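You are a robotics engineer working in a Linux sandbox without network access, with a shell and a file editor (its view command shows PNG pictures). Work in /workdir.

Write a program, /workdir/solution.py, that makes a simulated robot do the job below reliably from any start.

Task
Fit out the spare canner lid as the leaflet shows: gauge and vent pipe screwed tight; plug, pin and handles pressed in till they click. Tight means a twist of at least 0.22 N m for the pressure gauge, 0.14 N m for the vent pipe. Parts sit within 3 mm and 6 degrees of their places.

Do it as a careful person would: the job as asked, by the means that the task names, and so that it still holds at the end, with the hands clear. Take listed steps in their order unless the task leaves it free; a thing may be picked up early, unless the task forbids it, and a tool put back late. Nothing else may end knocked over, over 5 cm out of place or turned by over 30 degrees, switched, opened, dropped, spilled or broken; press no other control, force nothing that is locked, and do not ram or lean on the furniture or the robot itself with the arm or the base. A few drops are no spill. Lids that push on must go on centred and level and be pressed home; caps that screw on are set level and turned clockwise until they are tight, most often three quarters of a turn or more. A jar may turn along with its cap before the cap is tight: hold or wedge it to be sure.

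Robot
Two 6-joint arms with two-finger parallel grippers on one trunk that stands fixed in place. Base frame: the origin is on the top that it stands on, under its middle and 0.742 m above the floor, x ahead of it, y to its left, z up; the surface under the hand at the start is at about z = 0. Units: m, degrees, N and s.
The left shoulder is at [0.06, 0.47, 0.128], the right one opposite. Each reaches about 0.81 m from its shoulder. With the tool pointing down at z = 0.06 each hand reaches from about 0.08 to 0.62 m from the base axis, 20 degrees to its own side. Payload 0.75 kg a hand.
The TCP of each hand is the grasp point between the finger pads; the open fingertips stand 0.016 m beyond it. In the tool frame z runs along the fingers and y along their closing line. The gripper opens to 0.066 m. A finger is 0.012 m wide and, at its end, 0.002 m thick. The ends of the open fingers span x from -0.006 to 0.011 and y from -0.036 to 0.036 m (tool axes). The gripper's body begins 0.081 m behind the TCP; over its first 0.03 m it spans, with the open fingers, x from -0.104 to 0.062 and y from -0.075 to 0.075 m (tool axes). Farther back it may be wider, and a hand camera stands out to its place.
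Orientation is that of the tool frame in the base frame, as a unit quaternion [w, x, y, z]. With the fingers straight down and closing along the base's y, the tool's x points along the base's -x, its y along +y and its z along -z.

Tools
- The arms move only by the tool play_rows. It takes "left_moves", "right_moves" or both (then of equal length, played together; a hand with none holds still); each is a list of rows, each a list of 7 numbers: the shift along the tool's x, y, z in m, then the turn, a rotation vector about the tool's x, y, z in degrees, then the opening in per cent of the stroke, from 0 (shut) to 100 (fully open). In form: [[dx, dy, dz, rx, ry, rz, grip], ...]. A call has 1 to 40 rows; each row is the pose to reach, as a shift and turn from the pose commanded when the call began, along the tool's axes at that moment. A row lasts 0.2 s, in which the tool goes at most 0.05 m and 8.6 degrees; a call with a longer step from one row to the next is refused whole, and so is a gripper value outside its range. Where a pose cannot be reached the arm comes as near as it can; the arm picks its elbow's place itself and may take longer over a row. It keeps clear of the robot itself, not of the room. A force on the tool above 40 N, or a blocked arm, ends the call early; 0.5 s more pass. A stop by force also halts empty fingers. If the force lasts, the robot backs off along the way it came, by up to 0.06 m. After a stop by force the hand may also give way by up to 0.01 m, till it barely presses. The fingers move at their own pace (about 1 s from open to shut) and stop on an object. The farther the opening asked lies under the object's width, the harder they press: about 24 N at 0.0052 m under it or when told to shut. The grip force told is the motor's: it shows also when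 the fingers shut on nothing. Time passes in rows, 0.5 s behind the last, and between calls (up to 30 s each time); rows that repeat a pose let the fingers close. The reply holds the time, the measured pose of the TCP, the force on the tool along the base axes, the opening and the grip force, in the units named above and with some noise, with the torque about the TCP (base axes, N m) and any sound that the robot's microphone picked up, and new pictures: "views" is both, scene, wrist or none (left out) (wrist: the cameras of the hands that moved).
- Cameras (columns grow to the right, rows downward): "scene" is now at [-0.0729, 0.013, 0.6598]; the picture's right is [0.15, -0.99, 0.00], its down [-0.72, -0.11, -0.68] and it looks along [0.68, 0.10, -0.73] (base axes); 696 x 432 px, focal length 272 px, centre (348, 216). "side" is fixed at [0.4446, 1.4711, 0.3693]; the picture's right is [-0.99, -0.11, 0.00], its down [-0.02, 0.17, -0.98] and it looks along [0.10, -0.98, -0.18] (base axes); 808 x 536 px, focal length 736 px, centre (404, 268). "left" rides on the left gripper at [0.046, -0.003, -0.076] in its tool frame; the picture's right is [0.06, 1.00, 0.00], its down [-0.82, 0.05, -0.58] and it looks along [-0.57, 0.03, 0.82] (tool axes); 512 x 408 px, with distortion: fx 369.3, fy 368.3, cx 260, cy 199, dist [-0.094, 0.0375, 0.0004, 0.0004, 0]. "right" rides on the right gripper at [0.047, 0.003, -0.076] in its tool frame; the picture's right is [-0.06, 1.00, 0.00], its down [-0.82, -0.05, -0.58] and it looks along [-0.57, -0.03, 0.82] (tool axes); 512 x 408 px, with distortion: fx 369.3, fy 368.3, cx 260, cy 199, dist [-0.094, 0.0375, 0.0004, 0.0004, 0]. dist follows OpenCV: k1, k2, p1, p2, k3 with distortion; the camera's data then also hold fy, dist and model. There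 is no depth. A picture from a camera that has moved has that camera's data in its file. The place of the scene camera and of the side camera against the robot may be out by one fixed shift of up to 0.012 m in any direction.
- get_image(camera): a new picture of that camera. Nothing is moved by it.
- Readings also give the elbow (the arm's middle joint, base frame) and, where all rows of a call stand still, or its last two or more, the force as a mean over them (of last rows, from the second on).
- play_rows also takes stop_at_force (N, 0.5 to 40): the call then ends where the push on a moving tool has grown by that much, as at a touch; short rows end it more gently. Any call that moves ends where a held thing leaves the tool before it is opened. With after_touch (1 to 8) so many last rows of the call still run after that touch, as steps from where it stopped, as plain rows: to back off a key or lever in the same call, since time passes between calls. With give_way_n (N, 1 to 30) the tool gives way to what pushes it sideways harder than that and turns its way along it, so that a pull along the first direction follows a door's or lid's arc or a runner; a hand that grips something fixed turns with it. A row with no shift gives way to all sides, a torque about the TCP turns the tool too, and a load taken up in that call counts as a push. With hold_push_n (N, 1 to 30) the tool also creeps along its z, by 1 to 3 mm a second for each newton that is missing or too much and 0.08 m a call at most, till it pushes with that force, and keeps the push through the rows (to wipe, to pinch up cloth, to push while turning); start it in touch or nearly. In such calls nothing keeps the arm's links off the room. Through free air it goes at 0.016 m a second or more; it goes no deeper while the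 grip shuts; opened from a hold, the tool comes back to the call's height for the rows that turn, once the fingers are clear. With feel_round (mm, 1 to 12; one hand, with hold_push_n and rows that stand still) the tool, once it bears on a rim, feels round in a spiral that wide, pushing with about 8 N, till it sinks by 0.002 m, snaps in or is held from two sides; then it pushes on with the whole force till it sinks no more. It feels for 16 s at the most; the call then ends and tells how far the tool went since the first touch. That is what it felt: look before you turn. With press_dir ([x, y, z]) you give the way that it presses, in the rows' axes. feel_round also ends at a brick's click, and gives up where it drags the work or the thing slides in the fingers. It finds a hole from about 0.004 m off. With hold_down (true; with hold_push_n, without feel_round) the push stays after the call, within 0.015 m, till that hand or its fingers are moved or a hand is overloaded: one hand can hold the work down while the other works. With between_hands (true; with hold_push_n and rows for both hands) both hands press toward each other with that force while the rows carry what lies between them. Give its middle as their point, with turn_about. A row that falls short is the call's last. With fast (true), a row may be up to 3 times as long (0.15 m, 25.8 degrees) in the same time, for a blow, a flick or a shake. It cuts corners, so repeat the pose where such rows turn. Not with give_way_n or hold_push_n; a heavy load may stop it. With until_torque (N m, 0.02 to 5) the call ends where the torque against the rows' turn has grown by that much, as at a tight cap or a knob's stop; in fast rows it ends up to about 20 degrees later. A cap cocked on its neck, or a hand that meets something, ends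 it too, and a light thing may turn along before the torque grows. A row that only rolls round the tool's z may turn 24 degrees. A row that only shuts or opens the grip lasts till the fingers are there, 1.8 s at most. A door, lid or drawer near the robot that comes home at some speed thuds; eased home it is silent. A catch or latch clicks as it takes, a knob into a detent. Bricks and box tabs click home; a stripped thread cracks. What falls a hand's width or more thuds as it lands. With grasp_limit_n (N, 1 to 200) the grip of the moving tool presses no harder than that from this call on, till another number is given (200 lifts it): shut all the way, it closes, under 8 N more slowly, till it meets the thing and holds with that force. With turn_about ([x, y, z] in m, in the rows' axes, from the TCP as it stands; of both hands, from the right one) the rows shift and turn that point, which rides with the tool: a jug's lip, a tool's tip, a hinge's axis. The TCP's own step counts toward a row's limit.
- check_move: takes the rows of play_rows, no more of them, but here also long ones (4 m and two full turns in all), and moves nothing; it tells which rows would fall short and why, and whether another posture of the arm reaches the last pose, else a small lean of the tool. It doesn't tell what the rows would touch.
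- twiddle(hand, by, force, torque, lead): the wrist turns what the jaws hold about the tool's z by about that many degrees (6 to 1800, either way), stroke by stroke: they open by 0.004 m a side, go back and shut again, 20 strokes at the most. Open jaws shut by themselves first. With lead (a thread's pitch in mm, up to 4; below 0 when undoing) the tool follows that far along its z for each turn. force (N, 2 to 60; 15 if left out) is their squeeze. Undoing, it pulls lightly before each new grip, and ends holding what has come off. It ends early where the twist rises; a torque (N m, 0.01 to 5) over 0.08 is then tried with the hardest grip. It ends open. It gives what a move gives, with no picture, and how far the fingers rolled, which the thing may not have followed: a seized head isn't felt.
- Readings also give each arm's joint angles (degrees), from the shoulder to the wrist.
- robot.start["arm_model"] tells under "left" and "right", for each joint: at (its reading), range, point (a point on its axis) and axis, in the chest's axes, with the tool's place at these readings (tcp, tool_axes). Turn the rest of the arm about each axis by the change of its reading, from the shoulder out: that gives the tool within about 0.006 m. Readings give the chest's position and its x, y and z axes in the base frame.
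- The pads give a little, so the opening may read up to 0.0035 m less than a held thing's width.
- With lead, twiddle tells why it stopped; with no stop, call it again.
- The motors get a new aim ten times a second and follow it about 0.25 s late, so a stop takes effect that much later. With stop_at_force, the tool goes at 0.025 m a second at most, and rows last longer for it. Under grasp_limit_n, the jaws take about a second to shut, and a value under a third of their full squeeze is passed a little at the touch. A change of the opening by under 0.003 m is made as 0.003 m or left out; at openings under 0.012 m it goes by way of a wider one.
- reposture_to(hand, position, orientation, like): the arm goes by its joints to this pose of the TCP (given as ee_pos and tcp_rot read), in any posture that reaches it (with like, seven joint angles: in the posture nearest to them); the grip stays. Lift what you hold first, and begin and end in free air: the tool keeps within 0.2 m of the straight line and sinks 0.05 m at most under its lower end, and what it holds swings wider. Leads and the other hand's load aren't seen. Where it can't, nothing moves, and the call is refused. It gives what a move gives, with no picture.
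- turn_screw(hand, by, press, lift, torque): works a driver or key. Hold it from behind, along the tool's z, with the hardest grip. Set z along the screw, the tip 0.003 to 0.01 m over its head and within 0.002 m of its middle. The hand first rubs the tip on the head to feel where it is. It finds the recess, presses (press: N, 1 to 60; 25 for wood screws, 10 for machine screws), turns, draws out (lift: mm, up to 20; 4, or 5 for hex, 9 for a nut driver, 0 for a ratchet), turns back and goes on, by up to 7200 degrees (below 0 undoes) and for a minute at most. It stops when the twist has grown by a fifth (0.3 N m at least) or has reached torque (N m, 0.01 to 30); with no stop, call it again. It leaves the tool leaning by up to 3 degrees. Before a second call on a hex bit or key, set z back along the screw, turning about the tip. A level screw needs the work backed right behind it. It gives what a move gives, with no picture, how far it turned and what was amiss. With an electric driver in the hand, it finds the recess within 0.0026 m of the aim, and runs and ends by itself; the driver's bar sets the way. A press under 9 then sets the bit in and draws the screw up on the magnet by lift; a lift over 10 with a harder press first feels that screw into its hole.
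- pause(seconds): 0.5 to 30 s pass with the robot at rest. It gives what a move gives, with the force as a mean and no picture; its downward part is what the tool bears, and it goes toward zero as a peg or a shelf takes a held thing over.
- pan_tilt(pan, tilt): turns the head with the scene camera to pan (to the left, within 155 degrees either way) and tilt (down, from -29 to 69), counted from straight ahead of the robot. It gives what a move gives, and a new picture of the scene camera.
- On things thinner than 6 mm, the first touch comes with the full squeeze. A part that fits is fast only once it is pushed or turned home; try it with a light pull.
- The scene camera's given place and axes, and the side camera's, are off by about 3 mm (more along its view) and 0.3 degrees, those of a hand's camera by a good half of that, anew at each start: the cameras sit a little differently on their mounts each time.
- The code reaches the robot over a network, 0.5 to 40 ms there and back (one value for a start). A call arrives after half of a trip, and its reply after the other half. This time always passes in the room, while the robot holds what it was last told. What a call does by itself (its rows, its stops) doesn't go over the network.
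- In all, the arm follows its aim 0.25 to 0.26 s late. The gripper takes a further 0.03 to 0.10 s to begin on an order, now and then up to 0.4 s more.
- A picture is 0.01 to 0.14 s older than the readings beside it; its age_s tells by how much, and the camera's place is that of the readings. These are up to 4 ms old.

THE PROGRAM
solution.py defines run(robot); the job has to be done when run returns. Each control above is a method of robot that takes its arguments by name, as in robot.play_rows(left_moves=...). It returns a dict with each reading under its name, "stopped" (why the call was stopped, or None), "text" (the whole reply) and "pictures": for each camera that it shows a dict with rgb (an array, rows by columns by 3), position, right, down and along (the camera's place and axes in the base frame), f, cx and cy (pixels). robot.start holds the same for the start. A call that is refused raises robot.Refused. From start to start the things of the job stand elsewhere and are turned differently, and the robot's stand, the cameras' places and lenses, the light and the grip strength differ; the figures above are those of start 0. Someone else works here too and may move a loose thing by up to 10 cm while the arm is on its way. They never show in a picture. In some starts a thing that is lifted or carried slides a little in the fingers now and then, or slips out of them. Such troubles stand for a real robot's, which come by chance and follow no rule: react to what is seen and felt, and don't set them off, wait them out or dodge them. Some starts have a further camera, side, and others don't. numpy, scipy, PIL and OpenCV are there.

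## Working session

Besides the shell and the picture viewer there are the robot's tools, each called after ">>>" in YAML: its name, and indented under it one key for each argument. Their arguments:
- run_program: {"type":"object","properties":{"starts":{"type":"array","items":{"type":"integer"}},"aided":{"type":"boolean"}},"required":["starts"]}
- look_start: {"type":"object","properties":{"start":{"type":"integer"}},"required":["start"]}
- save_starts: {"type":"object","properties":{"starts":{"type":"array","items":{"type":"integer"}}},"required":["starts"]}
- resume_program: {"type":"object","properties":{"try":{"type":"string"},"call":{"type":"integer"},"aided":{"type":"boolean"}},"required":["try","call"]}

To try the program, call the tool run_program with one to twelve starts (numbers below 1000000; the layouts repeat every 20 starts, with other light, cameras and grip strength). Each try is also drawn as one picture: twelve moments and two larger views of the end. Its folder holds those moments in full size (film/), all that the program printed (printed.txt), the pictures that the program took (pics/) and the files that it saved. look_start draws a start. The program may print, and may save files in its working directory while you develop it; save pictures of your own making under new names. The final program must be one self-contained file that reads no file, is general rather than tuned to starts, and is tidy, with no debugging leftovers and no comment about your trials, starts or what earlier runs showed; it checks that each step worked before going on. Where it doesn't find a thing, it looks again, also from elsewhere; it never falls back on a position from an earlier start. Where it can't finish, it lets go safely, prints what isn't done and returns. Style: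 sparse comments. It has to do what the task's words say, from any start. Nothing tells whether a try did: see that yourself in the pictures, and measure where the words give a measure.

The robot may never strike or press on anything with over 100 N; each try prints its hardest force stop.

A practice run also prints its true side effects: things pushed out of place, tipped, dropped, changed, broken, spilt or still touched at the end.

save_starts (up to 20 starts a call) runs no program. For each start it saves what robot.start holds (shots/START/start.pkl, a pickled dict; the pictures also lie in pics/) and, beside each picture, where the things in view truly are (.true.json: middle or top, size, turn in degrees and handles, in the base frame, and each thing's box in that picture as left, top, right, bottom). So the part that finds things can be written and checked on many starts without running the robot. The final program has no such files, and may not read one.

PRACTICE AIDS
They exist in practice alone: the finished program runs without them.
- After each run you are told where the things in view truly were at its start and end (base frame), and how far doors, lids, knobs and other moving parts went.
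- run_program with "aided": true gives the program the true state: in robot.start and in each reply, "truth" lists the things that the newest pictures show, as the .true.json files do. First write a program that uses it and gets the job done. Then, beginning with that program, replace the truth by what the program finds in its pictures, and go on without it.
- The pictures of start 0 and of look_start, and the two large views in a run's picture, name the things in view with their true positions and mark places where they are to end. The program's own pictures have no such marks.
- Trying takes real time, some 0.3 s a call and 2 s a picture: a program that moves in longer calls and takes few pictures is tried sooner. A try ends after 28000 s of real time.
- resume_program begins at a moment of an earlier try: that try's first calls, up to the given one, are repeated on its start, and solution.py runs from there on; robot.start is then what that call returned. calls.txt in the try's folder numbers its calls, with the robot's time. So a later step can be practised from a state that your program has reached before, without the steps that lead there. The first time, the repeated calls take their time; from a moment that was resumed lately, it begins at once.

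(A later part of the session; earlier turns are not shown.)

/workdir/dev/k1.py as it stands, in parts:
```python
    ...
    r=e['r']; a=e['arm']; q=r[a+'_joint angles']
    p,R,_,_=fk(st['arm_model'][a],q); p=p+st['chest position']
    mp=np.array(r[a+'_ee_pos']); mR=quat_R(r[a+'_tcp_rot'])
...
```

View /workdir/view/a.png

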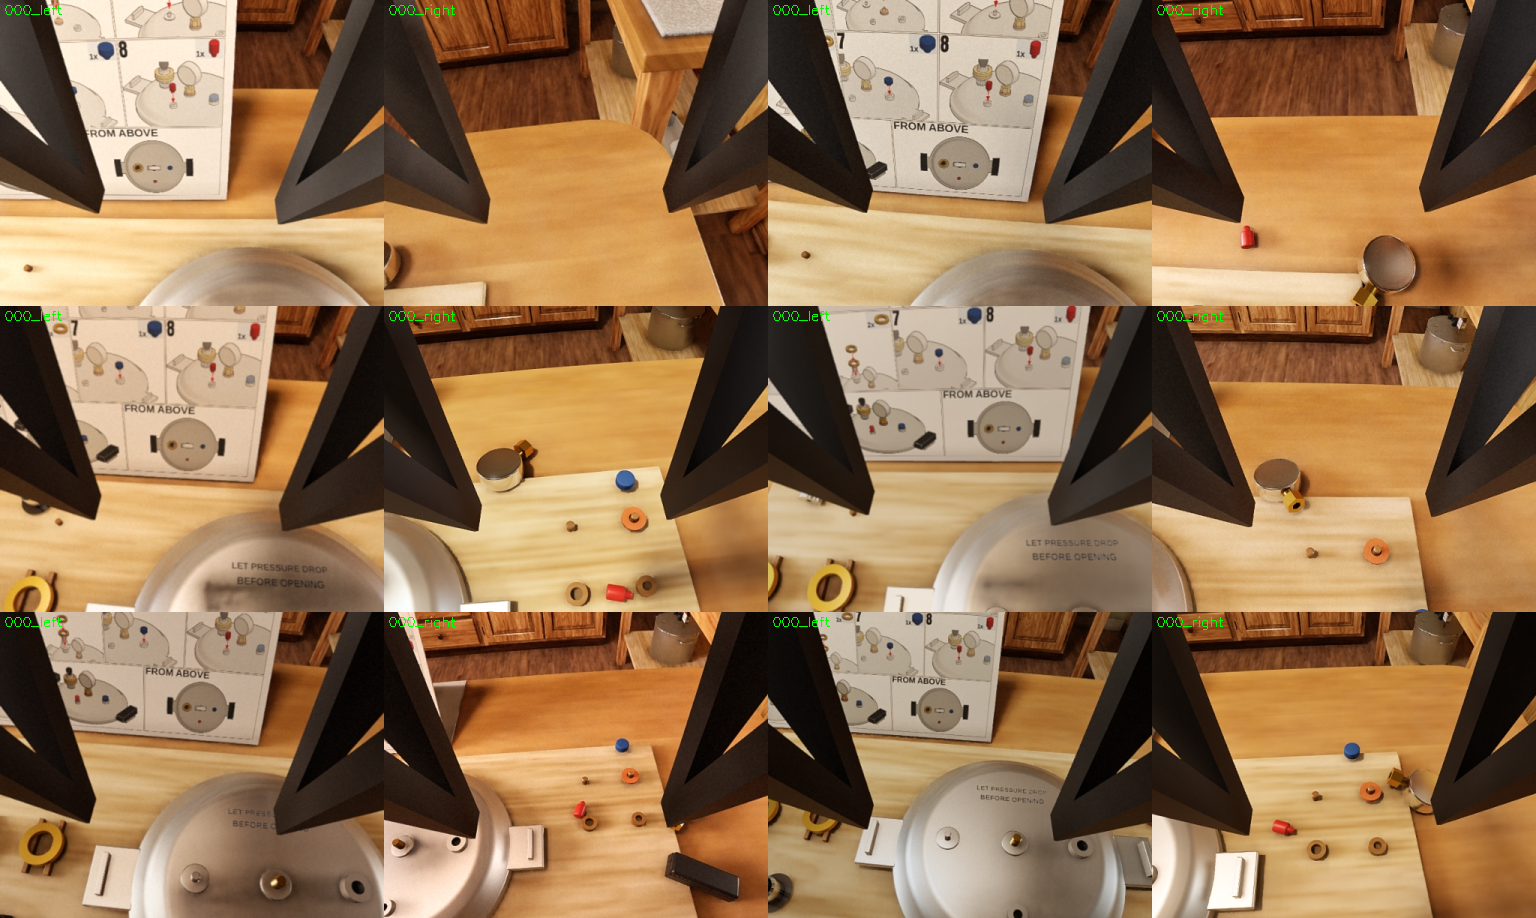

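```bash
cd /workdir; cat > dev/g.py <<'E'
import numpy as np, cv2, pickle
from scipy.spatial.transform import Rotation
from scipy.optimize import least_squares
np.set_printoptions(suppress=True,linewidth=220,precision=4)
X,Y,Z=np.eye(3)
def rot(v): return cv2.Rodrigues(np.asarray(v,float))[0]
def rotvec(R): return Rotation.from_matrix(R).as_rotvec()
def pose(R=None,p=(0,0,0)):
    T=np.eye(4)
    if R is not None: T[:3,:3]=R
    T[:3,3]=p
    return T
def inv(T): return pose(T[:3,:3].T,-T[:3,:3].T@T[:3,3])
def apply(T,P): return np.asarray(P)@T[:3,:3].T+T[:3,3]
def twist(x): return pose(rot(x[3:6]),x[:3])
def unit(v): return v/np.linalg.norm(v,axis=-1,keepdims=True)
F=np.array([369.3,368.3]); C=np.array([260.,199.])
def project(P):
    n=P[...,:2]/np.maximum(P[...,2:],1e-3); r2=(n*n).sum(-1,keepdims=True)
    x,y=n[...,:1],n[...,1:]
    t=0.0004*np.concatenate([2*x*y+r2+2*x*x,r2+2*y*y+2*x*y],-1)
    return (n*(1-0.094*r2+0.0375*r2*r2)+t)*F+C
def cyl(r,z0,z1,at=(0,0,0),R=None,n=40,m=8): return dict(k='c',T=pose(R,at)@pose(None,(0,0,(z0+z1)/2)),h=np.array([r,r,(z1-z0)/2]),n=n,m=m)
def box(c,h,R=None,n=(10,10,4)): return dict(k='b',T=pose(R,c),h=np.array(h),n=n)
def circ(r,z,at=(0,0,0),R=None,n=24): return dict(k='o',T=pose(R,at)@pose(None,(0,0,z)),h=np.array([r,r,0]),n=n)
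def edges(shape,eye):
    Ps=[];Ts=[];ids=[]
    for i,s in enumerate(shape):
        h=s['h']; P=[];T=[]
        if s['k'] in 'co':
            a=(np.arange(s['n'])+.5)*2*np.pi/s['n']; c,sn=np.cos(a),np.sin(a)
            for z in ((-h[2],h[2]) if s['k']=='c' else (0,)):
                P.append(np.c_[h[0]*c,h[0]*sn,np.full_like(a,z)]); T.append(np.c_[-sn,c,0*a])
            if s['k']=='c':
                e=apply(inv(s['T']),eye); d=np.hypot(*e[:2]); b=np.arccos(min(1,h[0]/d)); a0=np.arctan2(e[1],e[0])
                z=((np.arange(s['m'])+.5)/s['m']*2-1)*h[2]
                for a in (a0-b,a0+b):
                    P.append(np.c_[0*z+h[0]*np.cos(a),0*z+h[0]*np.sin(a),z]*(1 if d>h[0] else 0)); T.append(np.tile(Z,(len(z),1)))
        else:
            for ax in range(3):
                t=((np.arange(s['n'][ax])+.5)/s['n'][ax]*2-1)
                for u in (-1,1):
                    for v in (-1,1):
                        p=np.roll(np.c_[t,0*t+u,0*t+v],ax,1)*h; P.append(p); T.append(np.tile(np.eye(3)[ax],(len(t),1)))
        P=np.vstack(P); Ps.append(apply(s['T'],P)); Ts.append(np.vstack(T)@s['T'][:3,:3].T); ids+= [i]*len(P)
    return np.vstack(Ps),np.vstack(Ts),np.array(ids)
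def hidden(shape,P,eye,eps=0.00015):
    out=np.zeros(len(P),bool)
    for s in shape:
        if s['k']=='o': continue
        Ti=inv(s['T']); p=apply(Ti,P); d=apply(Ti,eye)-p; h=s['h']-eps
        d=np.where(np.abs(d)<1e-9,1e-9,d)
        a,b=(-h-p)/d,(h-p)/d; lo,hi=np.minimum(a,b),np.maximum(a,b)
        if s['k']=='c':
            A=(d[:,:2]**2).sum(1); B=(p[:,:2]*d[:,:2]).sum(1); D=B*B-A*((p[:,:2]**2).sum(1)-h[0]**2)
            q=np.sqrt(np.maximum(D,0)); lo[:,0]=lo[:,1]=(-B-q)/A; hi[:,0]=hi[:,1]=(-B+q)/A
        out|=np.maximum(lo.max(1),0)<np.minimum(hi.min(1),1)
    return out
def feat(rgb): return cv2.GaussianBlur(np.log(rgb.astype(np.float32)+25),(0,0),0.7)
def finger_mask(rgb):
    g=cv2.GaussianBlur(rgb.max(2),(0,0),1.5)
    m=np.zeros(g.shape,np.uint8)
    for poly in ([(0,100),(150,100),(155,160),(50,408),(0,408)],[(512,120),(365,112),(362,170),(455,408),(512,408)]):
        cv2.fillPoly(m,[np.array(poly)],1)
    return m>0
def search(fe,uv,nrm,L,sig=None):
    s=np.arange(-L-1,L+1.01,0.5); tg=nrm[:,::-1]*[1,-1]
    prof=0
    for o in (-1.5,0,1.5):
        g=(uv[:,None]+nrm[:,None]*s[None,:,None]+tg[:,None]*o).astype(np.float32)
        prof=prof+cv2.remap(fe,g[...,0],g[...,1],cv2.INTER_LINEAR,borderMode=cv2.BORDER_REPLICATE)/3
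    e=np.linalg.norm(prof[:,2:]-prof[:,:-2],axis=2); s=s[1:-1]
    pk=np.zeros_like(e,bool); pk[:,1:-1]=(e[:,1:-1]>=e[:,:-2])&(e[:,1:-1]>e[:,2:])
    sc=pk*e/(e+0.08)*np.exp(-0.5*(s/(sig or L*0.7))**2)
    k=np.clip(sc.argmax(1),1,len(s)-2); i=np.arange(len(k))
    a,b,c=e[i,k-1],e[i,k],e[i,k+1]
    off=s[k]+0.5*np.clip(0.5*(a-c)/np.minimum(a-2*b+c,-1e-9),-.5,.5)
    return off,pk[i,k]*b**2/(b**2+0.06**2)
def cam_T(c): 
    R=np.array([c['right'],c['down'],c['along']]).T; u,_,v=np.linalg.svd(R); return pose(u@v,c['position'])
def draw(rgb,shape,T,sc=2,col=(0,255,0),im=None):
    if im is None: im=cv2.resize(rgb[...,::-1],None,fx=sc,fy=sc,interpolation=cv2.INTER_CUBIC)
    eye=inv(T)[:3,3]; P,_,_=edges(shape,eye); P=P[~hidden(shape,P,eye)]; Pc=apply(T,P)
    for u in project(Pc[Pc[:,2]>0.01]):
        if np.abs(u).max()<2000: cv2.circle(im,tuple(((u+.5)*sc*8-4).round().astype(int)),6,col,-1,cv2.LINE_AA,3)
    return im
def sheet(ims,cols,out):
    h=max(i.shape[0] for i in ims); w=max(i.shape[1] for i in ims); rows=(len(ims)+cols-1)//cols
    M=np.zeros((rows*h,cols*w,3),np.uint8)
    for k,i in enumerate(ims): M[k//cols*h:k//cols*h+i.shape[0],k%cols*w:k%cols*w+i.shape[1]]=i
    cv2.imwrite(out,M)
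E
cat > dev/c1.py <<'E'
import sys; sys.path.insert(0,'dev')
from g import *
log=pickle.load(open('runs/004_start0/log.pkl','rb'))
V=[e for e in log[1:] if e['tag']=='lid' and e['arm']=='left']
lab=[dict(c=(340,264),ct=(344,260),v=(243,256),n=(338,368)),
dict(c=(287,185),ct=(288,172),v=(172,259),vt=(168,254),p=(388,117),n=(376,297),t0=(7,316),r0=(28,323),r1=(52,388)),
dict(c=(274,202),ct=(274,191),v=(180,298),vt=(177,296),p=(357,116)),
dict(c=(253,183),ct=(254,153),v=(231,333),vt=(230,317),p=(266,89)),
dict(c=(250,195),ct=(252,163),v=(227,305),vt=(230,271),p=(260,139)),
dict(c=(286,189),ct=(289,157),v=(147,248),vt=(147,223),p=(366,147)),
dict(c=(237,210),ct=(237,187),v=(355,315),vt=(358,308),p=(149,123),n=(331,133)),
dict(c=(261,72),ct=(263,46),v=(249,175),vt=(250,159),n=(393,75),r0=(171,388),r1=(279,398)),
dict(v=(265,82),n=(382,18),t0=(182,262),t1=(306,274),r0=(205,225),r1=(290,233),c=(273,17)),
None,
dict(c=(118,123),ct=(119,105),v=(159,160),vt=(160,148),n=(208,111),t0=(207,340),t1=(310,292),r0=(203,289),r1=(277,259))]
lid=np.array([0.345,-0.005,0])
def pts(x):
    zc,yv,zvt,zp,xn,zt,xt,zr,xr,yr,zv=x
    return dict(c=(0,0,zc),ct=(0,0,0.071),v=(0,yv,zv),vt=(0,yv,zvt),p=(0,-yv,zp),n=(xn,0,zp),t0=(xt,.176,zt),t1=(-xt,.176,zt),r0=(xr,yr,zr),r1=(-xr,yr,zr))
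x0=np.array([.055,.07,.065,.06,-.07,.035,.03,.045,.02,.16,.055])
Ts=[cam_T(e['r']['pictures']['left']) for e in V]
def res(x):
    P=pts(x[:11]); r=[]
    for k,l in enumerate(lab):
        d=x[11+6*k:17+6*k]; r+=list(d[:3]/0.01)+list(d[3:]/0.08)
        if l:
            T=inv(Ts[k]@twist(d))
            for n,u in l.items(): r+=list(project(apply(T,lid+P[n]))-(np.array([511,407])-u))
    return np.array(r)
s=least_squares(res,np.r_[x0,np.zeros(66)],loss='soft_l1')
print(s.x[:11]*1000,np.abs(s.fun).mean())
for k in range(11):
    T=Ts[k]@twist(s.x[11+6*k:17+6*k]); print(k,((T-Ts[k])[:3,3]*1000).round(1),np.degrees(rotvec(T[:3,:3]@Ts[k][:3,:3].T)).round(1))
pickle.dump([Ts[k]@twist(s.x[11+6*k:17+6*k]) for k in range(11)],open('dev/c1.pkl','wb'))
E
python3 dev/c1.py
```

```text
[ 55.2267  71.8705  64.4399  61.3046 -72.4135  28.6605  28.5337  38.1394  19.6783 160.1324  54.09  ] 0.5737731860981405
0 [ 3.3  6.4 -3.5] [2.4 1.9 2.5]
1 [ 0.4 -0.7  3.6] [ 2.2 -0.   3.4]
2 [ 0.9  6.5 -0.3] [ 1.  -0.   2.3]
3 [-2.8  5.7 -1.1] [ 0.1 -0.5  3. ]
4 [ 0.2  0.5 -5.6] [-0.9  1.4  2.1]
5 [4.3 5.9 0.3] [-0.3  3.   2.7]
6 [3.9 5.4 2.4] [1.2 1.4 2.9]
7 [1.8 5.1 2.9] [0.8 1.2 2.9]
8 [-2.6  8.9 -3.2] [-0.9  0.1  3.2]
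9 [0. 0. 0.] [0. 0. 0.]
10 [6.7 2.1 1.6] [1.8 3.9 1.6]
```

```bash
cd /workdir; cat > dev/ba.py <<'E'
import sys; sys.path.insert(0,'dev')
from g import *
def ba(shape_fn,D,free,imgs,Ts,Ls=(8,5,3,3,2,2),fixpose=False,masks=None,prior=(0.01,0.08),verbose=True):
    """Ts: object->camera. D dict of dims in mm."""
    fes=[feat(i) for i in imgs]; masks=masks or [finger_mask(i) for i in imgs]
    Ts=list(Ts); D=dict(D); D0=dict(D)
    for L in Ls:
        sh=shape_fn({k:v/1000 for k,v in D.items()})
        shs=[shape_fn({k:(v+(0.01 if k==f else 0))/1000 for k,v in D.items()}) for f in free]
        n=len(free); H=np.zeros((n+6*len(Ts),)*2); g=np.zeros(len(H)); rms=[]
        for k,T in enumerate(Ts):
            eye=inv(T)[:3,3]; P,Tg,_=edges(sh,eye); Pc=apply(T,P); uv=project(Pc)
            ok=~hidden(sh,P,eye)&(Pc[:,2]>0.02)&(uv>3).all(1)&(uv<[508,404]).all(1)
            ok[ok]=~masks[k][uv[ok,1].astype(int),uv[ok,0].astype(int)]
            P,Tg,uv,Pc=P[ok],Tg[ok],uv[ok],Pc[ok]
            t=unit(project(apply(T,P+Tg*1e-4))-uv); nr=t[:,::-1]*[1,-1]
            off,w=search(fes[k],uv,nr,L); w=w/(1+(off/(0.35*L))**2)
            J=np.zeros((len(P),len(H)))
            for j,s2 in enumerate(shs): J[:,j]=((project(apply(T,edges(s2,eye)[0][ok]))-uv)*nr).sum(1)/0.01
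            for j in range(6):
                d=np.zeros(6); d[j]=1e-5; J[:,n+6*k+j]=((project(apply(T@twist(d),P))-uv)*nr).sum(1)/1e-5
            H+=J.T@(J*w[:,None]); g+=J.T@(w*off); rms.append(np.sqrt((w*off**2).sum()/w.sum()))
        pr=np.r_[[1/2.0**2]*n,([1/prior[0]**2]*3+[1/prior[1]**2]*3)*len(Ts)]
        if fixpose: pr[n:]=1e14
        x=np.linalg.solve(H+np.diag(pr),g)
        for j,f in enumerate(free): D[f]+=x[j]
        Ts=[T@twist(x[n+6*k:n+6*k+6]) for k,T in enumerate(Ts)]
    if verbose: print({k:round(float(v),2) for k,v in D.items()},np.round(rms,2))
    return D,Ts
def lid_shape(d):
    s=[cyl(d['R'],0.012,d['zr'],n=160),cyl(d['rc'],d['zt'],d['zc']),cyl(d['rs'],d['zc'],0.071,n=16,m=6),
       cyl(d['rv'],d['zt'],d['zv'],(0,d['yv'],0)),cyl(d['rvs'],d['zv'],d['zvt'],(0,d['yv'],0),n=16,m=4),
       cyl(d['rp'],d['zt'],d['zp'],(0,-d['yp'],0),m=4),circ(d['hp'],d['zp'],(0,-d['yp'],0)),
       cyl(d['rn'],d['zt'],d['zn'],(-d['xn'],0,0),m=4),circ(d['hn'],d['zn'],(-d['xn'],0,0))]
    for sg in (1,-1):
        s+=[box((0,sg*0.148,(d['t0']+d['t1'])/2),(d['tx'],0.028,(d['t1']-d['t0'])/2),n=(20,20,1)),
            box((0,sg*d['ry'],(d['t1']+d['r1'])/2),(d['rx'],d['rw'],(d['r1']-d['t1'])/2),n=(16,3,4))]
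    for k in range(8):
        c=cyl(d['R']-0.004-k*0.0037,0.013,d['zr']+(d['zt']-d['zr']-0.0002)*(k+1)/8,n=0,m=0); s.append(c)
    return s
LID=dict(R=135,zr=24,zt=51,zc=55,rc=13,rs=4.5,yv=72,zv=54,rv=13,rvs=3.5,zvt=64.4,yp=72,zp=61,rp=12,hp=5.5,xn=72,zn=61,rn=9.5,hn=4.5,t0=24,t1=28.6,tx=28.5,ry=160,rx=20,rw=3,r1=39)
if __name__=='__main__':
    log=pickle.load(open('runs/004_start0/log.pkl','rb'))
    V=[e for e in log[1:] if e['tag']=='lid' and e['arm']=='left']
    imgs=[e['r']['pictures']['left']['rgb'] for e in V]
    Ts=pickle.load(open('dev/c1.pkl','rb'))
    T0=[cam_T(e['r']['pictures']['left']) for e in V]
    Ts[9]=pose(rot(np.radians([.5,3,3]))@T0[9][:3,:3],T0[9][:3,3]+[.003,.006,0])
    Ts=[inv(T)@pose(None,(0.345,-0.005,0)) for T in Ts]
    D,Ts=ba(lid_shape,LID,[],imgs,Ts,Ls=(10,8,6,4))
    D,Ts=ba(lid_shape,LID,[k for k in LID if k!='R'],imgs,Ts,Ls=(6,5,4,4,3,3,2,2,2))
    pickle.dump((D,Ts),open('dev/c2.pkl','wb'))
    sh=lid_shape({k:v/1000 for k,v in D.items()})
    sheet([draw(imgs[k],sh,Ts[k],1.5)[::-1,::-1] for k in (1,4,8,9)],2,'view/a.png')
E
python3 dev/ba.py
```

```text
{'R': 135.0, 'zr': 24.0, 'zt': 51.0, 'zc': 55.0, 'rc': 13.0, 'rs': 4.5, 'yv': 72.0, 'zv': 54.0, 'rv': 13.0, 'rvs': 3.5, 'zvt': 64.4, 'yp': 72.0, 'zp': 61.0, 'rp': 12.0, 'hp': 5.5, 'xn': 72.0, 'zn': 61.0, 'rn': 9.5, 'hn': 4.5, 't0': 24.0, 't1': 28.6, 'tx': 28.5, 'ry': 160.0, 'rx': 20.0, 'rw': 3.0, 'r1': 39.0} [0.58 0.77 0.69 0.8  0.97 0.79 0.88 0.83 0.91 1.16 0.9 ]
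{'R': 135.0, 'zr': 26.41, 'zt': 52.79, 'zc': 56.53, 'rc': 14.05, 'rs': 4.42, 'yv': 72.57, 'zv': 54.66, 'rv': 13.09, 'rvs': 3.06, 'zvt': 65.15, 'yp': 72.34, 'zp': 61.7, 'rp': 11.98, 'hp': 5.51, 'xn': 72.3, 'zn': 61.55, 'rn': 9.09, 'hn': 4.05, 't0': 24.67, 't1': 28.33, 'tx': 28.81, 'ry': 161.24, 'rx': 19.87, 'rw': 2.75, 'r1': 40.12} [0.41 0.39 0.4  0.46 0.44 0.4  0.46 0.47 0.5  0.49 0.45]
```

View /workdir/view/a.png

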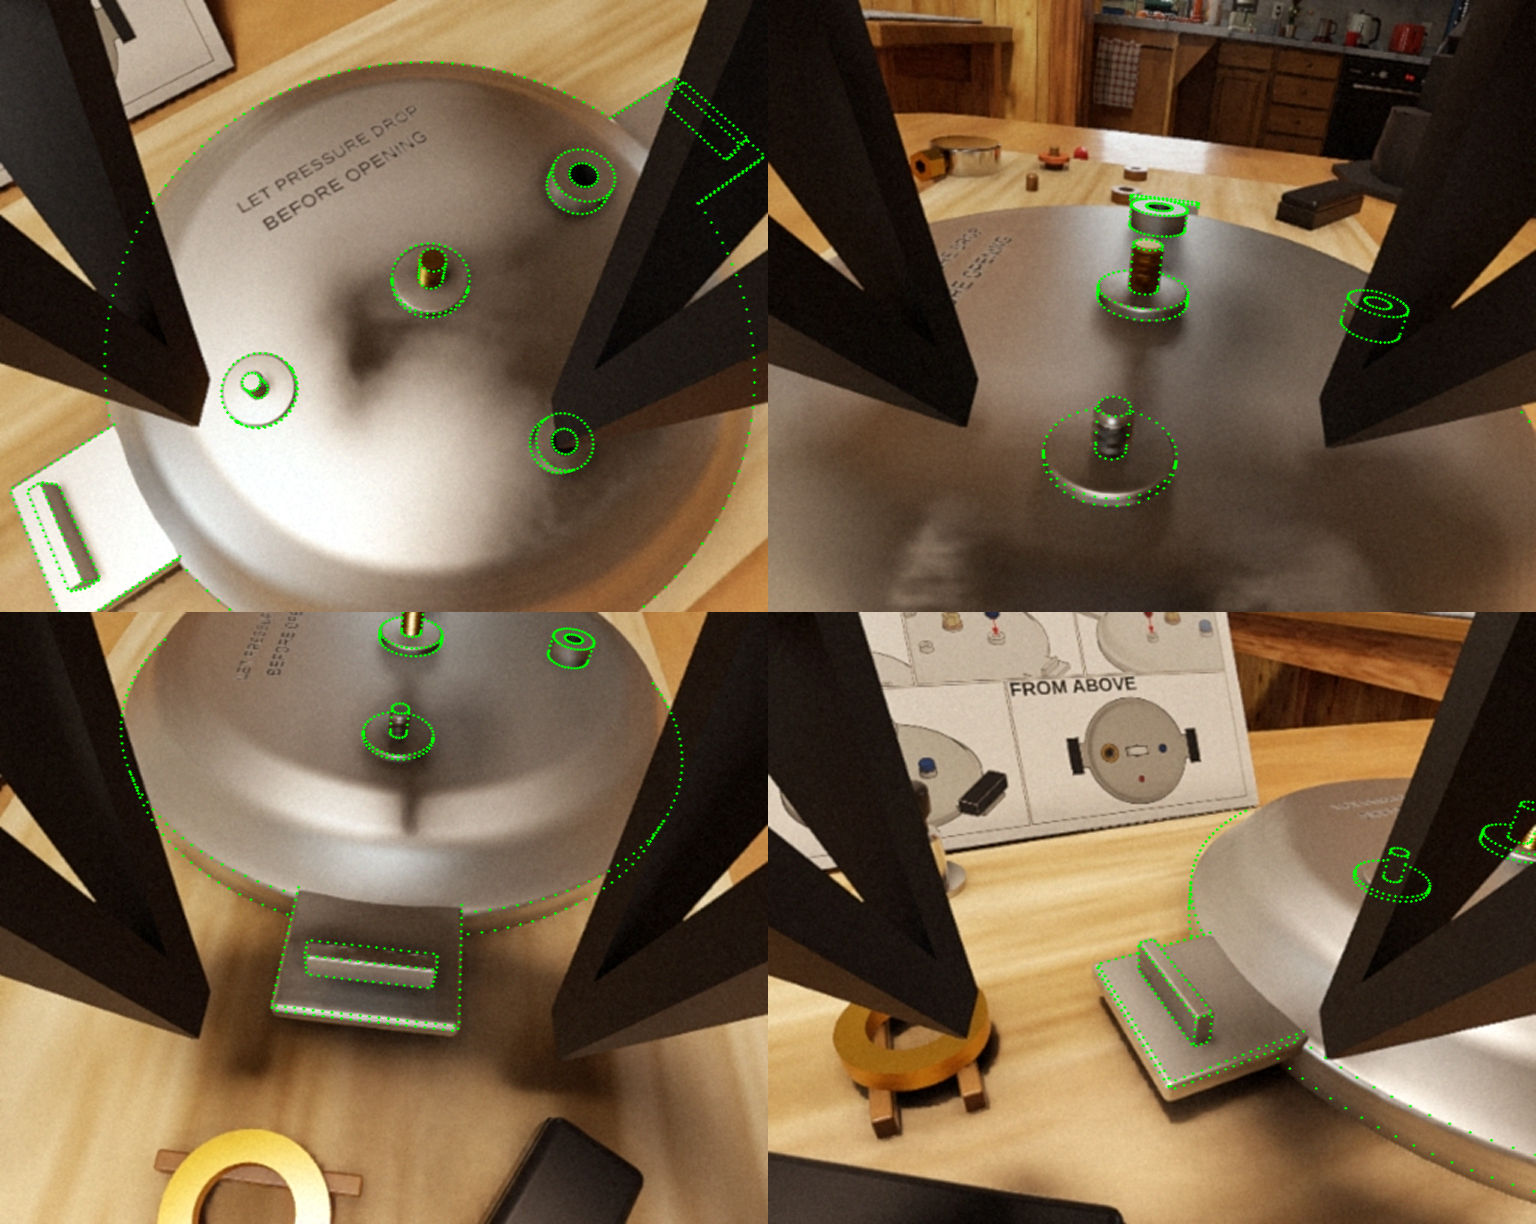

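```bash
cd /workdir; cat > dev/kin.py <<'E'
import numpy as np, cv2, pickle, time
from scipy.spatial.transform import Rotation
np.set_printoptions(suppress=True,linewidth=220,precision=4)
X,Y,Z=np.eye(3)
def rot(v): return cv2.Rodrigues(np.asarray(v,float))[0]
def rotvec(R): return Rotation.from_matrix(R).as_rotvec()
def pose(R=None,p=(0,0,0)):
    T=np.eye(4)
    if R is not None: T[:3,:3]=R
    T[:3,3]=p
    return T
def inv(T): return pose(T[:3,:3].T,-T[:3,:3].T@T[:3,3])
rad,deg=np.radians,np.degrees
LINKS=np.array([[0,0,0],[0,0,0],[0.0595,0,0.3],[0,0,0.2],[0,0,0.1],[0,0,0.1047]]); AX=np.array([Z,Y,Y,Z,Y,Z]); TOOL=0.095
LO=rad([-175,-104,2,-175,-105,-175]); HI=rad([175,70,178,175,126,175])
SH={'left':np.array([0.06,0.47,0.128]),'right':np.array([0.06,-0.47,0.128])}
def frames(side,q):
    T=pose(None,SH[side]); out=[]
    for l,a,v in zip(LINKS,AX,q):
        T=T@pose(rot(a*v),l); out.append(T)
    return out
def fk(side,q): return frames(side,q)[-1]@pose(None,Z*TOOL)
def jac(side,q):
    fr=frames(side,q); p=fk(side,q)[:3,3]
    return np.array([np.r_[np.cross(T[:3,:3]@a,p-T[:3,3]),T[:3,:3]@a] for T,a in zip(fr,AX)]).T
def ik(side,T,near=None):
    w=T[:3,3]-0.1997*T[:3,2]-SH[side]; q0=np.arctan2(w[1],w[0]); r=np.hypot(*w[:2]); d=np.linalg.norm(w)
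    a=np.hypot(0.0595,0.3); b=0.3; k=np.arctan2(0.0595,0.3)
    if d>a+b: return None
    q1=np.arctan2(r,w[2])-np.arccos((a*a+d*d-b*b)/(2*a*d))-k
    q2=np.arccos((d*d-a*a-b*b)/(2*a*b))+k
    M=(rot(Z*q0)@rot(Y*(q1+q2))).T@T[:3,:3]; c=[]
    for s in (1,-1):
        q=np.array([q0,q1,q2,np.arctan2(s*M[1,2],s*M[0,2]),s*np.arccos(np.clip(M[2,2],-1,1)),np.arctan2(s*M[2,1],-s*M[2,0])])
        c.append(q)
    return min(c,key=lambda q:np.abs(q-near).sum()) if near is not None else c[0]
def read_q(side,r):
    q=rad(np.delete(r[side+'_joint angles'],2))
    return q*[-1,1,1,-1,1,-1] if side=='left' else q
def quat_R(q): return Rotation.from_quat([q[1],q[2],q[3],q[0]]).as_matrix()
def read_T(side,r): return pose(quat_R(r[side+'_tcp_rot']),r[side+'_ee_pos'])
DOWN=np.diag([-1.,1,-1])
def aim(yaw=0,pitch=0,side=0): return rot(Z*rad(yaw))@rot(-Y*rad(pitch))@rot(X*rad(side))@DOWN
MOUNT={'left':pose(np.array([[0.0602,-0.8170,-0.5735],[0.9982,0.0493,0.0345],[0,-0.5745,0.8185]]),(0.0464,-0.0028,-0.0761)),
       'right':pose(np.array([[-0.0602,-0.8170,-0.5735],[0.9982,-0.0493,-0.0345],[0,-0.5745,0.8185]]),(0.0464,0.0028,-0.0761))}
for M in MOUNT.values():
    u,_,v=np.linalg.svd(M[:3,:3]); M[:3,:3]=u@v
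LOG=[]
def save(): pickle.dump(LOG,open('log.pkl','wb'))
class Arm:
    def __init__(s,robot,side):
        s.robot=robot; s.side=side; s.r=robot.start; s.cmd=read_T(side,s.r); s.grip=100
    def log(s,tag):
        LOG.append(dict(arm=s.side,tag=tag,cmd=s.cmd.copy(),r=s.r))
        m=read_T(s.side,s.r)
        if s.r['stopped'] or np.linalg.norm((m-s.cmd)[:3,3])>0.025: print('!!',tag,(m-s.cmd)[:3,3],s.r['stopped'],s.r['text'].split('time_s')[0])
    def sync(s,T,tag='sync'):
        x,y,z,w=Rotation.from_matrix(T[:3,:3]).as_quat()
        s.r=s.robot.reposture_to(hand=s.side,position=T[:3,3].tolist(),orientation=[w,x,y,z]); s.cmd=T.copy(); s.log(tag)
    def play(s,Ts,tag='',**kw):
        rows=[]
        for T in Ts:
            D=inv(s.cmd)@T; rows.append([*D[:3,3].tolist(),*deg(rotvec(D[:3,:3])).tolist(),s.grip])
        s.r=s.robot.play_rows(**{s.side+'_moves':rows},**kw); s.cmd=Ts[-1].copy(); s.log(tag); return s.r
    def go(s,T,tag='',step=0.04,hold=1,**kw):
        d=(T-s.cmd)[:3,3]; w=rotvec(s.cmd[:3,:3].T@T[:3,:3])
        n=max(1,int(np.ceil(max(np.linalg.norm(d)/step,np.linalg.norm(w)/rad(8)))))
        Ts=[pose(s.cmd[:3,:3]@rot(w*k/n),s.cmd[:3,3]+d*k/n) for k in range(1,n+1)]
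        return s.play(Ts+[T]*hold,tag,**kw)
    def ok(s,T,m=6):
        q=ik(s.side,T); return q is not None and (q>LO+rad(m)).all() and (q<HI-rad(m)).all() and q[4]>rad(15)
def cam_pose(side,pt,R,d):
    T=pose(R); c=T@MOUNT[side]; T[:3,3]=np.array(pt)-c[:3,2]*d-c[:3,3]; return T
E
cat dev/kin.py > solution.py; cat >> solution.py <<'E'

def run(robot):
    A={s:Arm(robot,s) for s in SH}
    LOG.append(dict(arm=None,tag='start',r=robot.start))
    rng=np.random.default_rng(int(robot.start['left_ee_pos'][0]*1e4))
    lid=[np.array(t['centre']) for t in robot.start['truth'] if t['name']=='spare canner lid'][0]
    park={'left':pose(aim(-20),(0.3,0.42,0.28)),'right':pose(aim(20),(0.3,-0.42,0.28))}
    for s in A: A[s].sync(park[s])
    for s,sg in (('left',1),('right',-1)):
        a=A[s]; n=0
        a.go(pose(aim(-50*sg),lid+[0,0.05*sg,0.15]))
        while n<26:
            far=n>=18
            pt=lid+[rng.uniform(-.05,.05),sg*rng.uniform(0,.14),0.01] if not far else lid+[rng.uniform(-.05,.08),sg*rng.uniform(.2,.3),-0.02]
            T=cam_pose(s,pt,aim(-sg*rng.uniform(-20,130),rng.uniform(-30,25),rng.uniform(-25,25)),rng.uniform(0.17,0.3))
            if not a.ok(T) or T[2,3]<0.12 or T[0,3]>lid[0]+0.14 or T[0,3]<0.13: continue
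            a.go(T,'cal',views='wrist'); n+=1
        T0=pose(aim(-50*sg),lid+[0,0,0.12]); a.go(T0); q0=ik(s,T0); a.sync(T0)
        print(a.r['text'].split('time_s')[0])
        for k in list(range(1,8))+list(range(6,-8,-1))+list(range(-6,1)):
            a.play([fk(s,q0+rad(0.3*k)*np.array([1,1,-1,1,1,1]))],'step')
        for k in range(3):
            a.r=robot.pause(seconds=3); a.log('pause')
        a.go(park[s])
    save()
E
```

```text
(no output)
```

>>> run_program:
  starts: [0,1,5]
  aided: true

```text
start 0: the program ran to its end; ended at 210 s after 124 calls; force stops 0; side effects: none; picture: runs/005_start0/film.png
truly, at the start (base frame, m): gauge washer middle [0.445, -0.315, 0.022], turned -90.0 degrees; regulator weight middle [0.483, 0.219, 0.037], turned 171.0 degrees; weight ring middle [0.37, 0.23, 0.024], turned -90.0 degrees; weight ring middle [0.37, 0.315, 0.024], turned -90.0 degrees; pressure gauge middle [0.514, -0.273, 0.023], turned -19.0 degrees; vent pipe middle [0.196, 0.298, 0.026], turned -145.0 degrees; safety plug middle [0.543, -0.19, 0.01], turned -31.0 degrees; lock pin middle [0.438, -0.403, 0.007], turned -169.0 degrees; lid handle middle [0.298, 0.24, 0.023], turned -31.0 degrees; lid handle middle [0.226, -0.272, 0.023], turned 142.0 degrees; spare canner lid middle [0.345, -0.005, 0.042], turned -90.0 degrees; canner board middle [0.355, -0.005, 0.016], turned -90.0 degrees; canner leaflet middle [0.632, 0.2, 0.133], turned -91.0 degrees
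truly, at the end (base frame, m): gauge washer middle [0.445, -0.315, 0.022], turned -90.0 degrees; regulator weight middle [0.483, 0.219, 0.037], turned 171.0 degrees; weight ring middle [0.37, 0.23, 0.024], turned -90.0 degrees; weight ring middle [0.37, 0.315, 0.024], turned -90.0 degrees; pressure gauge middle [0.514, -0.273, 0.023], turned -19.0 degrees; vent pipe middle [0.196, 0.298, 0.026], turned -145.0 degrees; safety plug middle [0.543, -0.19, 0.01], turned -31.0 degrees; lock pin middle [0.438, -0.403, 0.007], turned -169.0 degrees; lid handle middle [0.298, 0.24, 0.023], turned -31.0 degrees; lid handle middle [0.226, -0.272, 0.023], turned 142.0 degrees; canner leaflet middle [0.632, 0.2, 0.133], turned -91.0 degrees

start 1: the program ran to its end; ended at 221 s after 124 calls; force stops 0; side effects: none; picture: runs/005_start1/film.png
truly, at the start (base frame, m): gauge washer middle [0.345, -0.315, 0.022], turned -90.0 degrees; regulator weight middle [0.303, 0.379, 0.025], turned 18.0 degrees; weight ring middle [0.27, 0.23, 0.024], turned -90.0 degrees; weight ring middle [0.27, 0.315, 0.024], turned -90.0 degrees; pressure gauge middle [0.428, -0.237, 0.02], turned 81.0 degrees; vent pipe middle [0.086, 0.245, 0.015], turned -151.0 degrees; safety plug middle [0.277, -0.356, 0.022], turned 57.0 degrees; lock pin middle [0.441, -0.128, 0.008], turned 53.0 degrees; lid handle middle [0.181, 0.266, 0.023], turned -131.0 degrees; lid handle middle [0.109, -0.342, 0.023], turned -130.0 degrees; spare canner lid middle [0.245, -0.005, 0.042], turned -90.0 degrees; canner board middle [0.255, -0.005, 0.016], turned -90.0 degrees; canner leaflet middle [0.536, 0.225, 0.133], turned -89.0 degrees
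truly, at the end (base frame, m): gauge washer middle [0.345, -0.315, 0.022], turned -90.0 degrees; regulator weight middle [0.303, 0.379, 0.025], turned 18.0 degrees; weight ring middle [0.27, 0.23, 0.024], turned -90.0 degrees; weight ring middle [0.27, 0.315, 0.024], turned -90.0 degrees; pressure gauge middle [0.428, -0.237, 0.02], turned 81.0 degrees; vent pipe middle [0.086, 0.245, 0.015], turned -151.0 degrees; safety plug middle [0.277, -0.356, 0.022], turned 57.0 degrees; lock pin middle [0.441, -0.128, 0.008], turned 53.0 degrees; lid handle middle [0.181, 0.266, 0.023], turned -131.0 degrees; lid handle middle [0.109, -0.342, 0.023], turned -130.0 degrees; canner leaflet middle [0.536, 0.225, 0.133], turned -89.0 degrees

start 5: the program crashed; ended at 169 s after 92 calls; force stops 0; side effects: none; picture: runs/005_start5/film.png
truly, at the start (base frame, m): gauge washer middle [0.395, -0.265, 0.022], turned -90.0 degrees; regulator weight middle [0.209, 0.392, 0.037], turned -71.0 degrees; weight ring middle [0.32, 0.28, 0.024], turned -90.0 degrees; weight ring middle [0.32, 0.365, 0.024], turned -90.0 degrees; pressure gauge middle [0.476, -0.158, 0.02], turned 121.0 degrees; vent pipe middle [0.435, 0.332, 0.026], turned 96.0 degrees; safety plug middle [0.326, -0.303, 0.022], turned -114.0 degrees; lock pin middle [0.305, -0.25, 0.02], turned 12.0 degrees; lid handle middle [0.21, 0.28, 0.023], turned -134.0 degrees; lid handle middle [0.19, -0.259, 0.023], turned 93.0 degrees; spare canner lid middle [0.295, 0.045, 0.042], turned -90.0 degrees; canner board middle [0.305, 0.045, 0.016], turned -90.0 degrees; canner leaflet middle [0.582, 0.227, 0.133], turned -90.0 degrees
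truly, at the end (base frame, m): gauge washer middle [0.395, -0.265, 0.022], turned -90.0 degrees; regulator weight middle [0.209, 0.392, 0.037], turned -71.0 degrees; weight ring middle [0.32, 0.28, 0.024], turned -90.0 degrees; weight ring middle [0.32, 0.365, 0.024], turned -90.0 degrees; pressure gauge middle [0.476, -0.158, 0.02], turned 121.0 degrees; vent pipe middle [0.435, 0.332, 0.026], turned 96.0 degrees; safety plug middle [0.326, -0.303, 0.022], turned -114.0 degrees; lock pin middle [0.305, -0.25, 0.02], turned 12.0 degrees; lid handle middle [0.21, 0.28, 0.023], turned -134.0 degrees; lid handle middle [0.19, -0.259, 0.023], turned 93.0 degrees; spare canner lid middle [0.295, 0.045, 0.042], turned -90.0 degrees; canner board middle [0.305, 0.045, 0.016], turned -90.0 degrees; canner leaflet middle [0.582, 0.227, 0.133], turned -90.0 degrees

Traceback (most recent call last):
  File "solution.py", line 91, in run
    T0=pose(aim(-50*sg),lid+[0,0,0.12]); a.go(T0); q0=ik(s,T0); a.sync(T0)
                                                                ~~~~~~^^^^
  File "solution.py", line 59, in sync
    s.r=s.robot.reposture_to(hand=s.side,position=T[:3,3].tolist(),orientation=[w,x,y,z]); s.cmd=T.copy(); s.log(tag)
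        ~~~~~~~~~~~~~~~~~~~~^^^^^^^^^^^^^^^^^^^^^^^^^^^^^^^^^^^^^^^^^^^^^^^^^^^^^^^^^^^^^
Refused: it found no way there; nothing moved
```

```bash
cd /workdir; cat runs/005_start*/printed.txt | cut -c1-200 | head -20; cat > dev/f1.py <<'E'
import sys; sys.path.insert(0,'dev')
from kin import *
log=pickle.load(open('runs/005_start0/log.pkl','rb'))
for side in ('left',):
    E=[e for e in log if e['arm']==side and e['tag'] in('step','pause','sync')][1:]
    q0=ik(side,E[0]['cmd'])
    for e in E:
        r=e['r']; qc=ik(side,e['cmd']); q=ik(side,read_T(side,r)); 
        tau=jac(side,q).T@np.r_[r[side+'_contact_force'],r[side+'_wrist_torque']]
        print(e['tag'],r['time_s'],deg(qc-q0)[0].round(1),deg(read_q(side,r)-q0).round(2),tau.round(2))
E
python3 dev/f1.py
```

```text
Traceback (most recent call last):
  File "solution.py", line 91, in run
    T0=pose(aim(-50*sg),lid+[0,0,0.12]); a.go(T0); q0=ik(s,T0); a.sync(T0)
                                                                ~~~~~~^^^^
  File "solution.py", line 59, in sync
    s.r=s.robot.reposture_to(hand=s.side,position=T[:3,3].tolist(),orientation=[w,x,y,z]); s.cmd=T.copy(); s.log(tag)
        ~~~~~~~~~~~~~~~~~~~~^^^^^^^^^^^^^^^^^^^^^^^^^^^^^^^^^^^^^^^^^^^^^^^^^^^^^^^^^^^^^
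sync 72.0 0.0 [-0.26  0.31  1.42  0.2  -0.22 -0.26] [-0.26  0.91  1.81 -0.07  1.88 -0.04]
step 72.9 0.3 [ 0.04  1.31 -0.18  0.2   0.58  0.04] [-0.17 -0.02  0.24 -0.1   0.39 -0.01]
step 73.8 0.6 [ 0.44  1.41  1.32  0.4  -0.22  0.64] [ 0.05 -0.38 -1.01 -0.05 -1.15 -0.02]
step 74.5 0.9 [ 0.74  1.41  1.52  0.7  -0.02  1.04] [-0.45  0.61  0.58 -0.17  0.36 -0.04]
step 75.2 1.2 [1.04 1.31 1.42 1.   0.18 1.04] [-0.09  0.37  0.59 -0.09  0.57  0.02]
step 76.0 1.5 [ 1.34  2.11 -0.58  1.4   1.48  1.44] [ 0.02  1.36  2.13 -0.09  2.09 -0.08]
step 76.7 1.8 [ 1.74  2.21 -0.38  1.5   0.98  1.84] [-0.22 -0.65 -0.72 -0.12 -0.56  0.  ]
step 77.4 2.1 [ 1.94  3.41 -2.28  1.9   2.48  2.14] [-0.65 -0.33 -0.39 -0.27 -0.31  0.05]
step 78.2 1.8 [1.94 3.21 0.22 1.7  0.78 2.14] [-0.18 -0.53 -1.63 -0.   -1.99  0.03]
step 79.0 1.5 [ 1.84  2.91 -1.58  1.7   2.08  1.94] [0.22 0.92 1.5  0.11 1.54 0.04]
step 79.7 1.2 [ 1.54  3.11 -0.78  1.4   1.28  1.44] [ 0.1  -0.69 -1.79  0.11 -2.09  0.02]
step 80.4 0.9 [ 1.14  3.11 -0.78  0.9   1.28  1.04] [ 0.18 -0.3  -1.34  0.08 -1.74  0.02]
step 81.2 0.6 [ 0.74  2.71 -0.38  0.9   1.08  0.84] [ 0.01  0.14 -0.34  0.05 -0.59  0.04]
step 82.0 0.3 [ 0.64  2.61 -0.48  0.3   0.68  0.54] [ 0.5  -0.02 -1.49  0.24 -2.17 -0.03]
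step 83.0 0.0 [ 0.04  2.11 -0.28  0.1   0.48  0.34] [-0.37 -0.75 -1.68 -0.07 -1.89  0.02]
step 83.7 -0.3 [-0.06  2.01 -0.08 -0.    0.58 -0.06] [0.23 1.62 1.05 0.1  0.28 0.07]
step 84.5 -0.6 [-0.26  1.41  1.12 -0.6  -0.52 -0.46] [ 0.65 -0.85 -1.92  0.27 -2.13  0.03]
step 85.2 -0.9 [-0.66  0.31  2.82 -0.7  -1.72 -0.66] [ 0.03 -0.26 -1.87  0.04 -2.4  -0.04]
step 85.9 -1.2 [-0.96  0.11  1.32 -1.1  -0.92 -0.96] [ 0.18 -1.03 -0.92  0.12 -0.52  0.06]
step 86.7 -1.5 [-1.36  0.21  2.22 -1.2  -1.72 -1.46] [ 0.11 -0.22 -1.64  0.1  -2.13  0.06]
step 87.6 -1.8 [-1.56  0.11  2.52 -1.6  -1.72 -1.46] [-0.08  1.36  0.81  0.03  0.12  0.05]
step 88.4 -2.1 [-1.86  0.21  1.82 -1.9  -1.72 -1.96] [ 0.16 -0.44 -1.6   0.08 -1.92 -0.04]
step 89.2 -1.8 [-1.86  0.11  2.72 -1.9  -2.22 -1.96] [ 0.18 -0.72 -2.1   0.01 -2.4   0.  ]
step 90.0 -1.5 [-1.66  0.01  2.52 -1.7  -1.62 -1.76] [-0.54  0.52 -0.02 -0.23 -0.38 -0.03]
step 91.0 -1.2 [-1.36  0.11  1.02 -1.2  -0.82 -1.26] [-0.28  0.01  0.41 -0.14  0.61 -0.05]
step 91.8 -0.9 [-1.06  0.21  3.12 -1.   -1.72 -0.86] [-0.09  1.18  0.99 -0.04  0.49  0.  ]
step 92.7 -0.6 [-0.76  0.21  1.32 -0.7  -0.52 -0.76] [-0.18  1.05  1.96 -0.1   2.02 -0.05]
step 93.5 -0.3 [-0.46  0.51  1.62 -0.6  -1.02 -0.36] [-0.35 -0.81 -1.31 -0.2  -1.25 -0.03]
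step 94.2 0.0 [-0.36  0.51  1.32 -0.1  -0.62 -0.06] [-0.3  -0.94 -1.1  -0.19 -0.85 -0.05]
pause 97.7 0.0 [-0.26  0.51  1.52 -0.1  -0.72 -0.06] [-0.1  -0.77 -0.94 -0.07 -0.74 -0.04]
pause 101.2 0.0 [-0.26  0.51  1.62 -0.1  -0.72 -0.06] [ 0.12 -0.31 -0.5   0.03 -0.47 -0.05]
pause 104.7 0.0 [-0.16  0.51  1.62 -0.1  -0.72 -0.06] [-0.26 -0.9  -0.69 -0.16 -0.3  -0.01]
```

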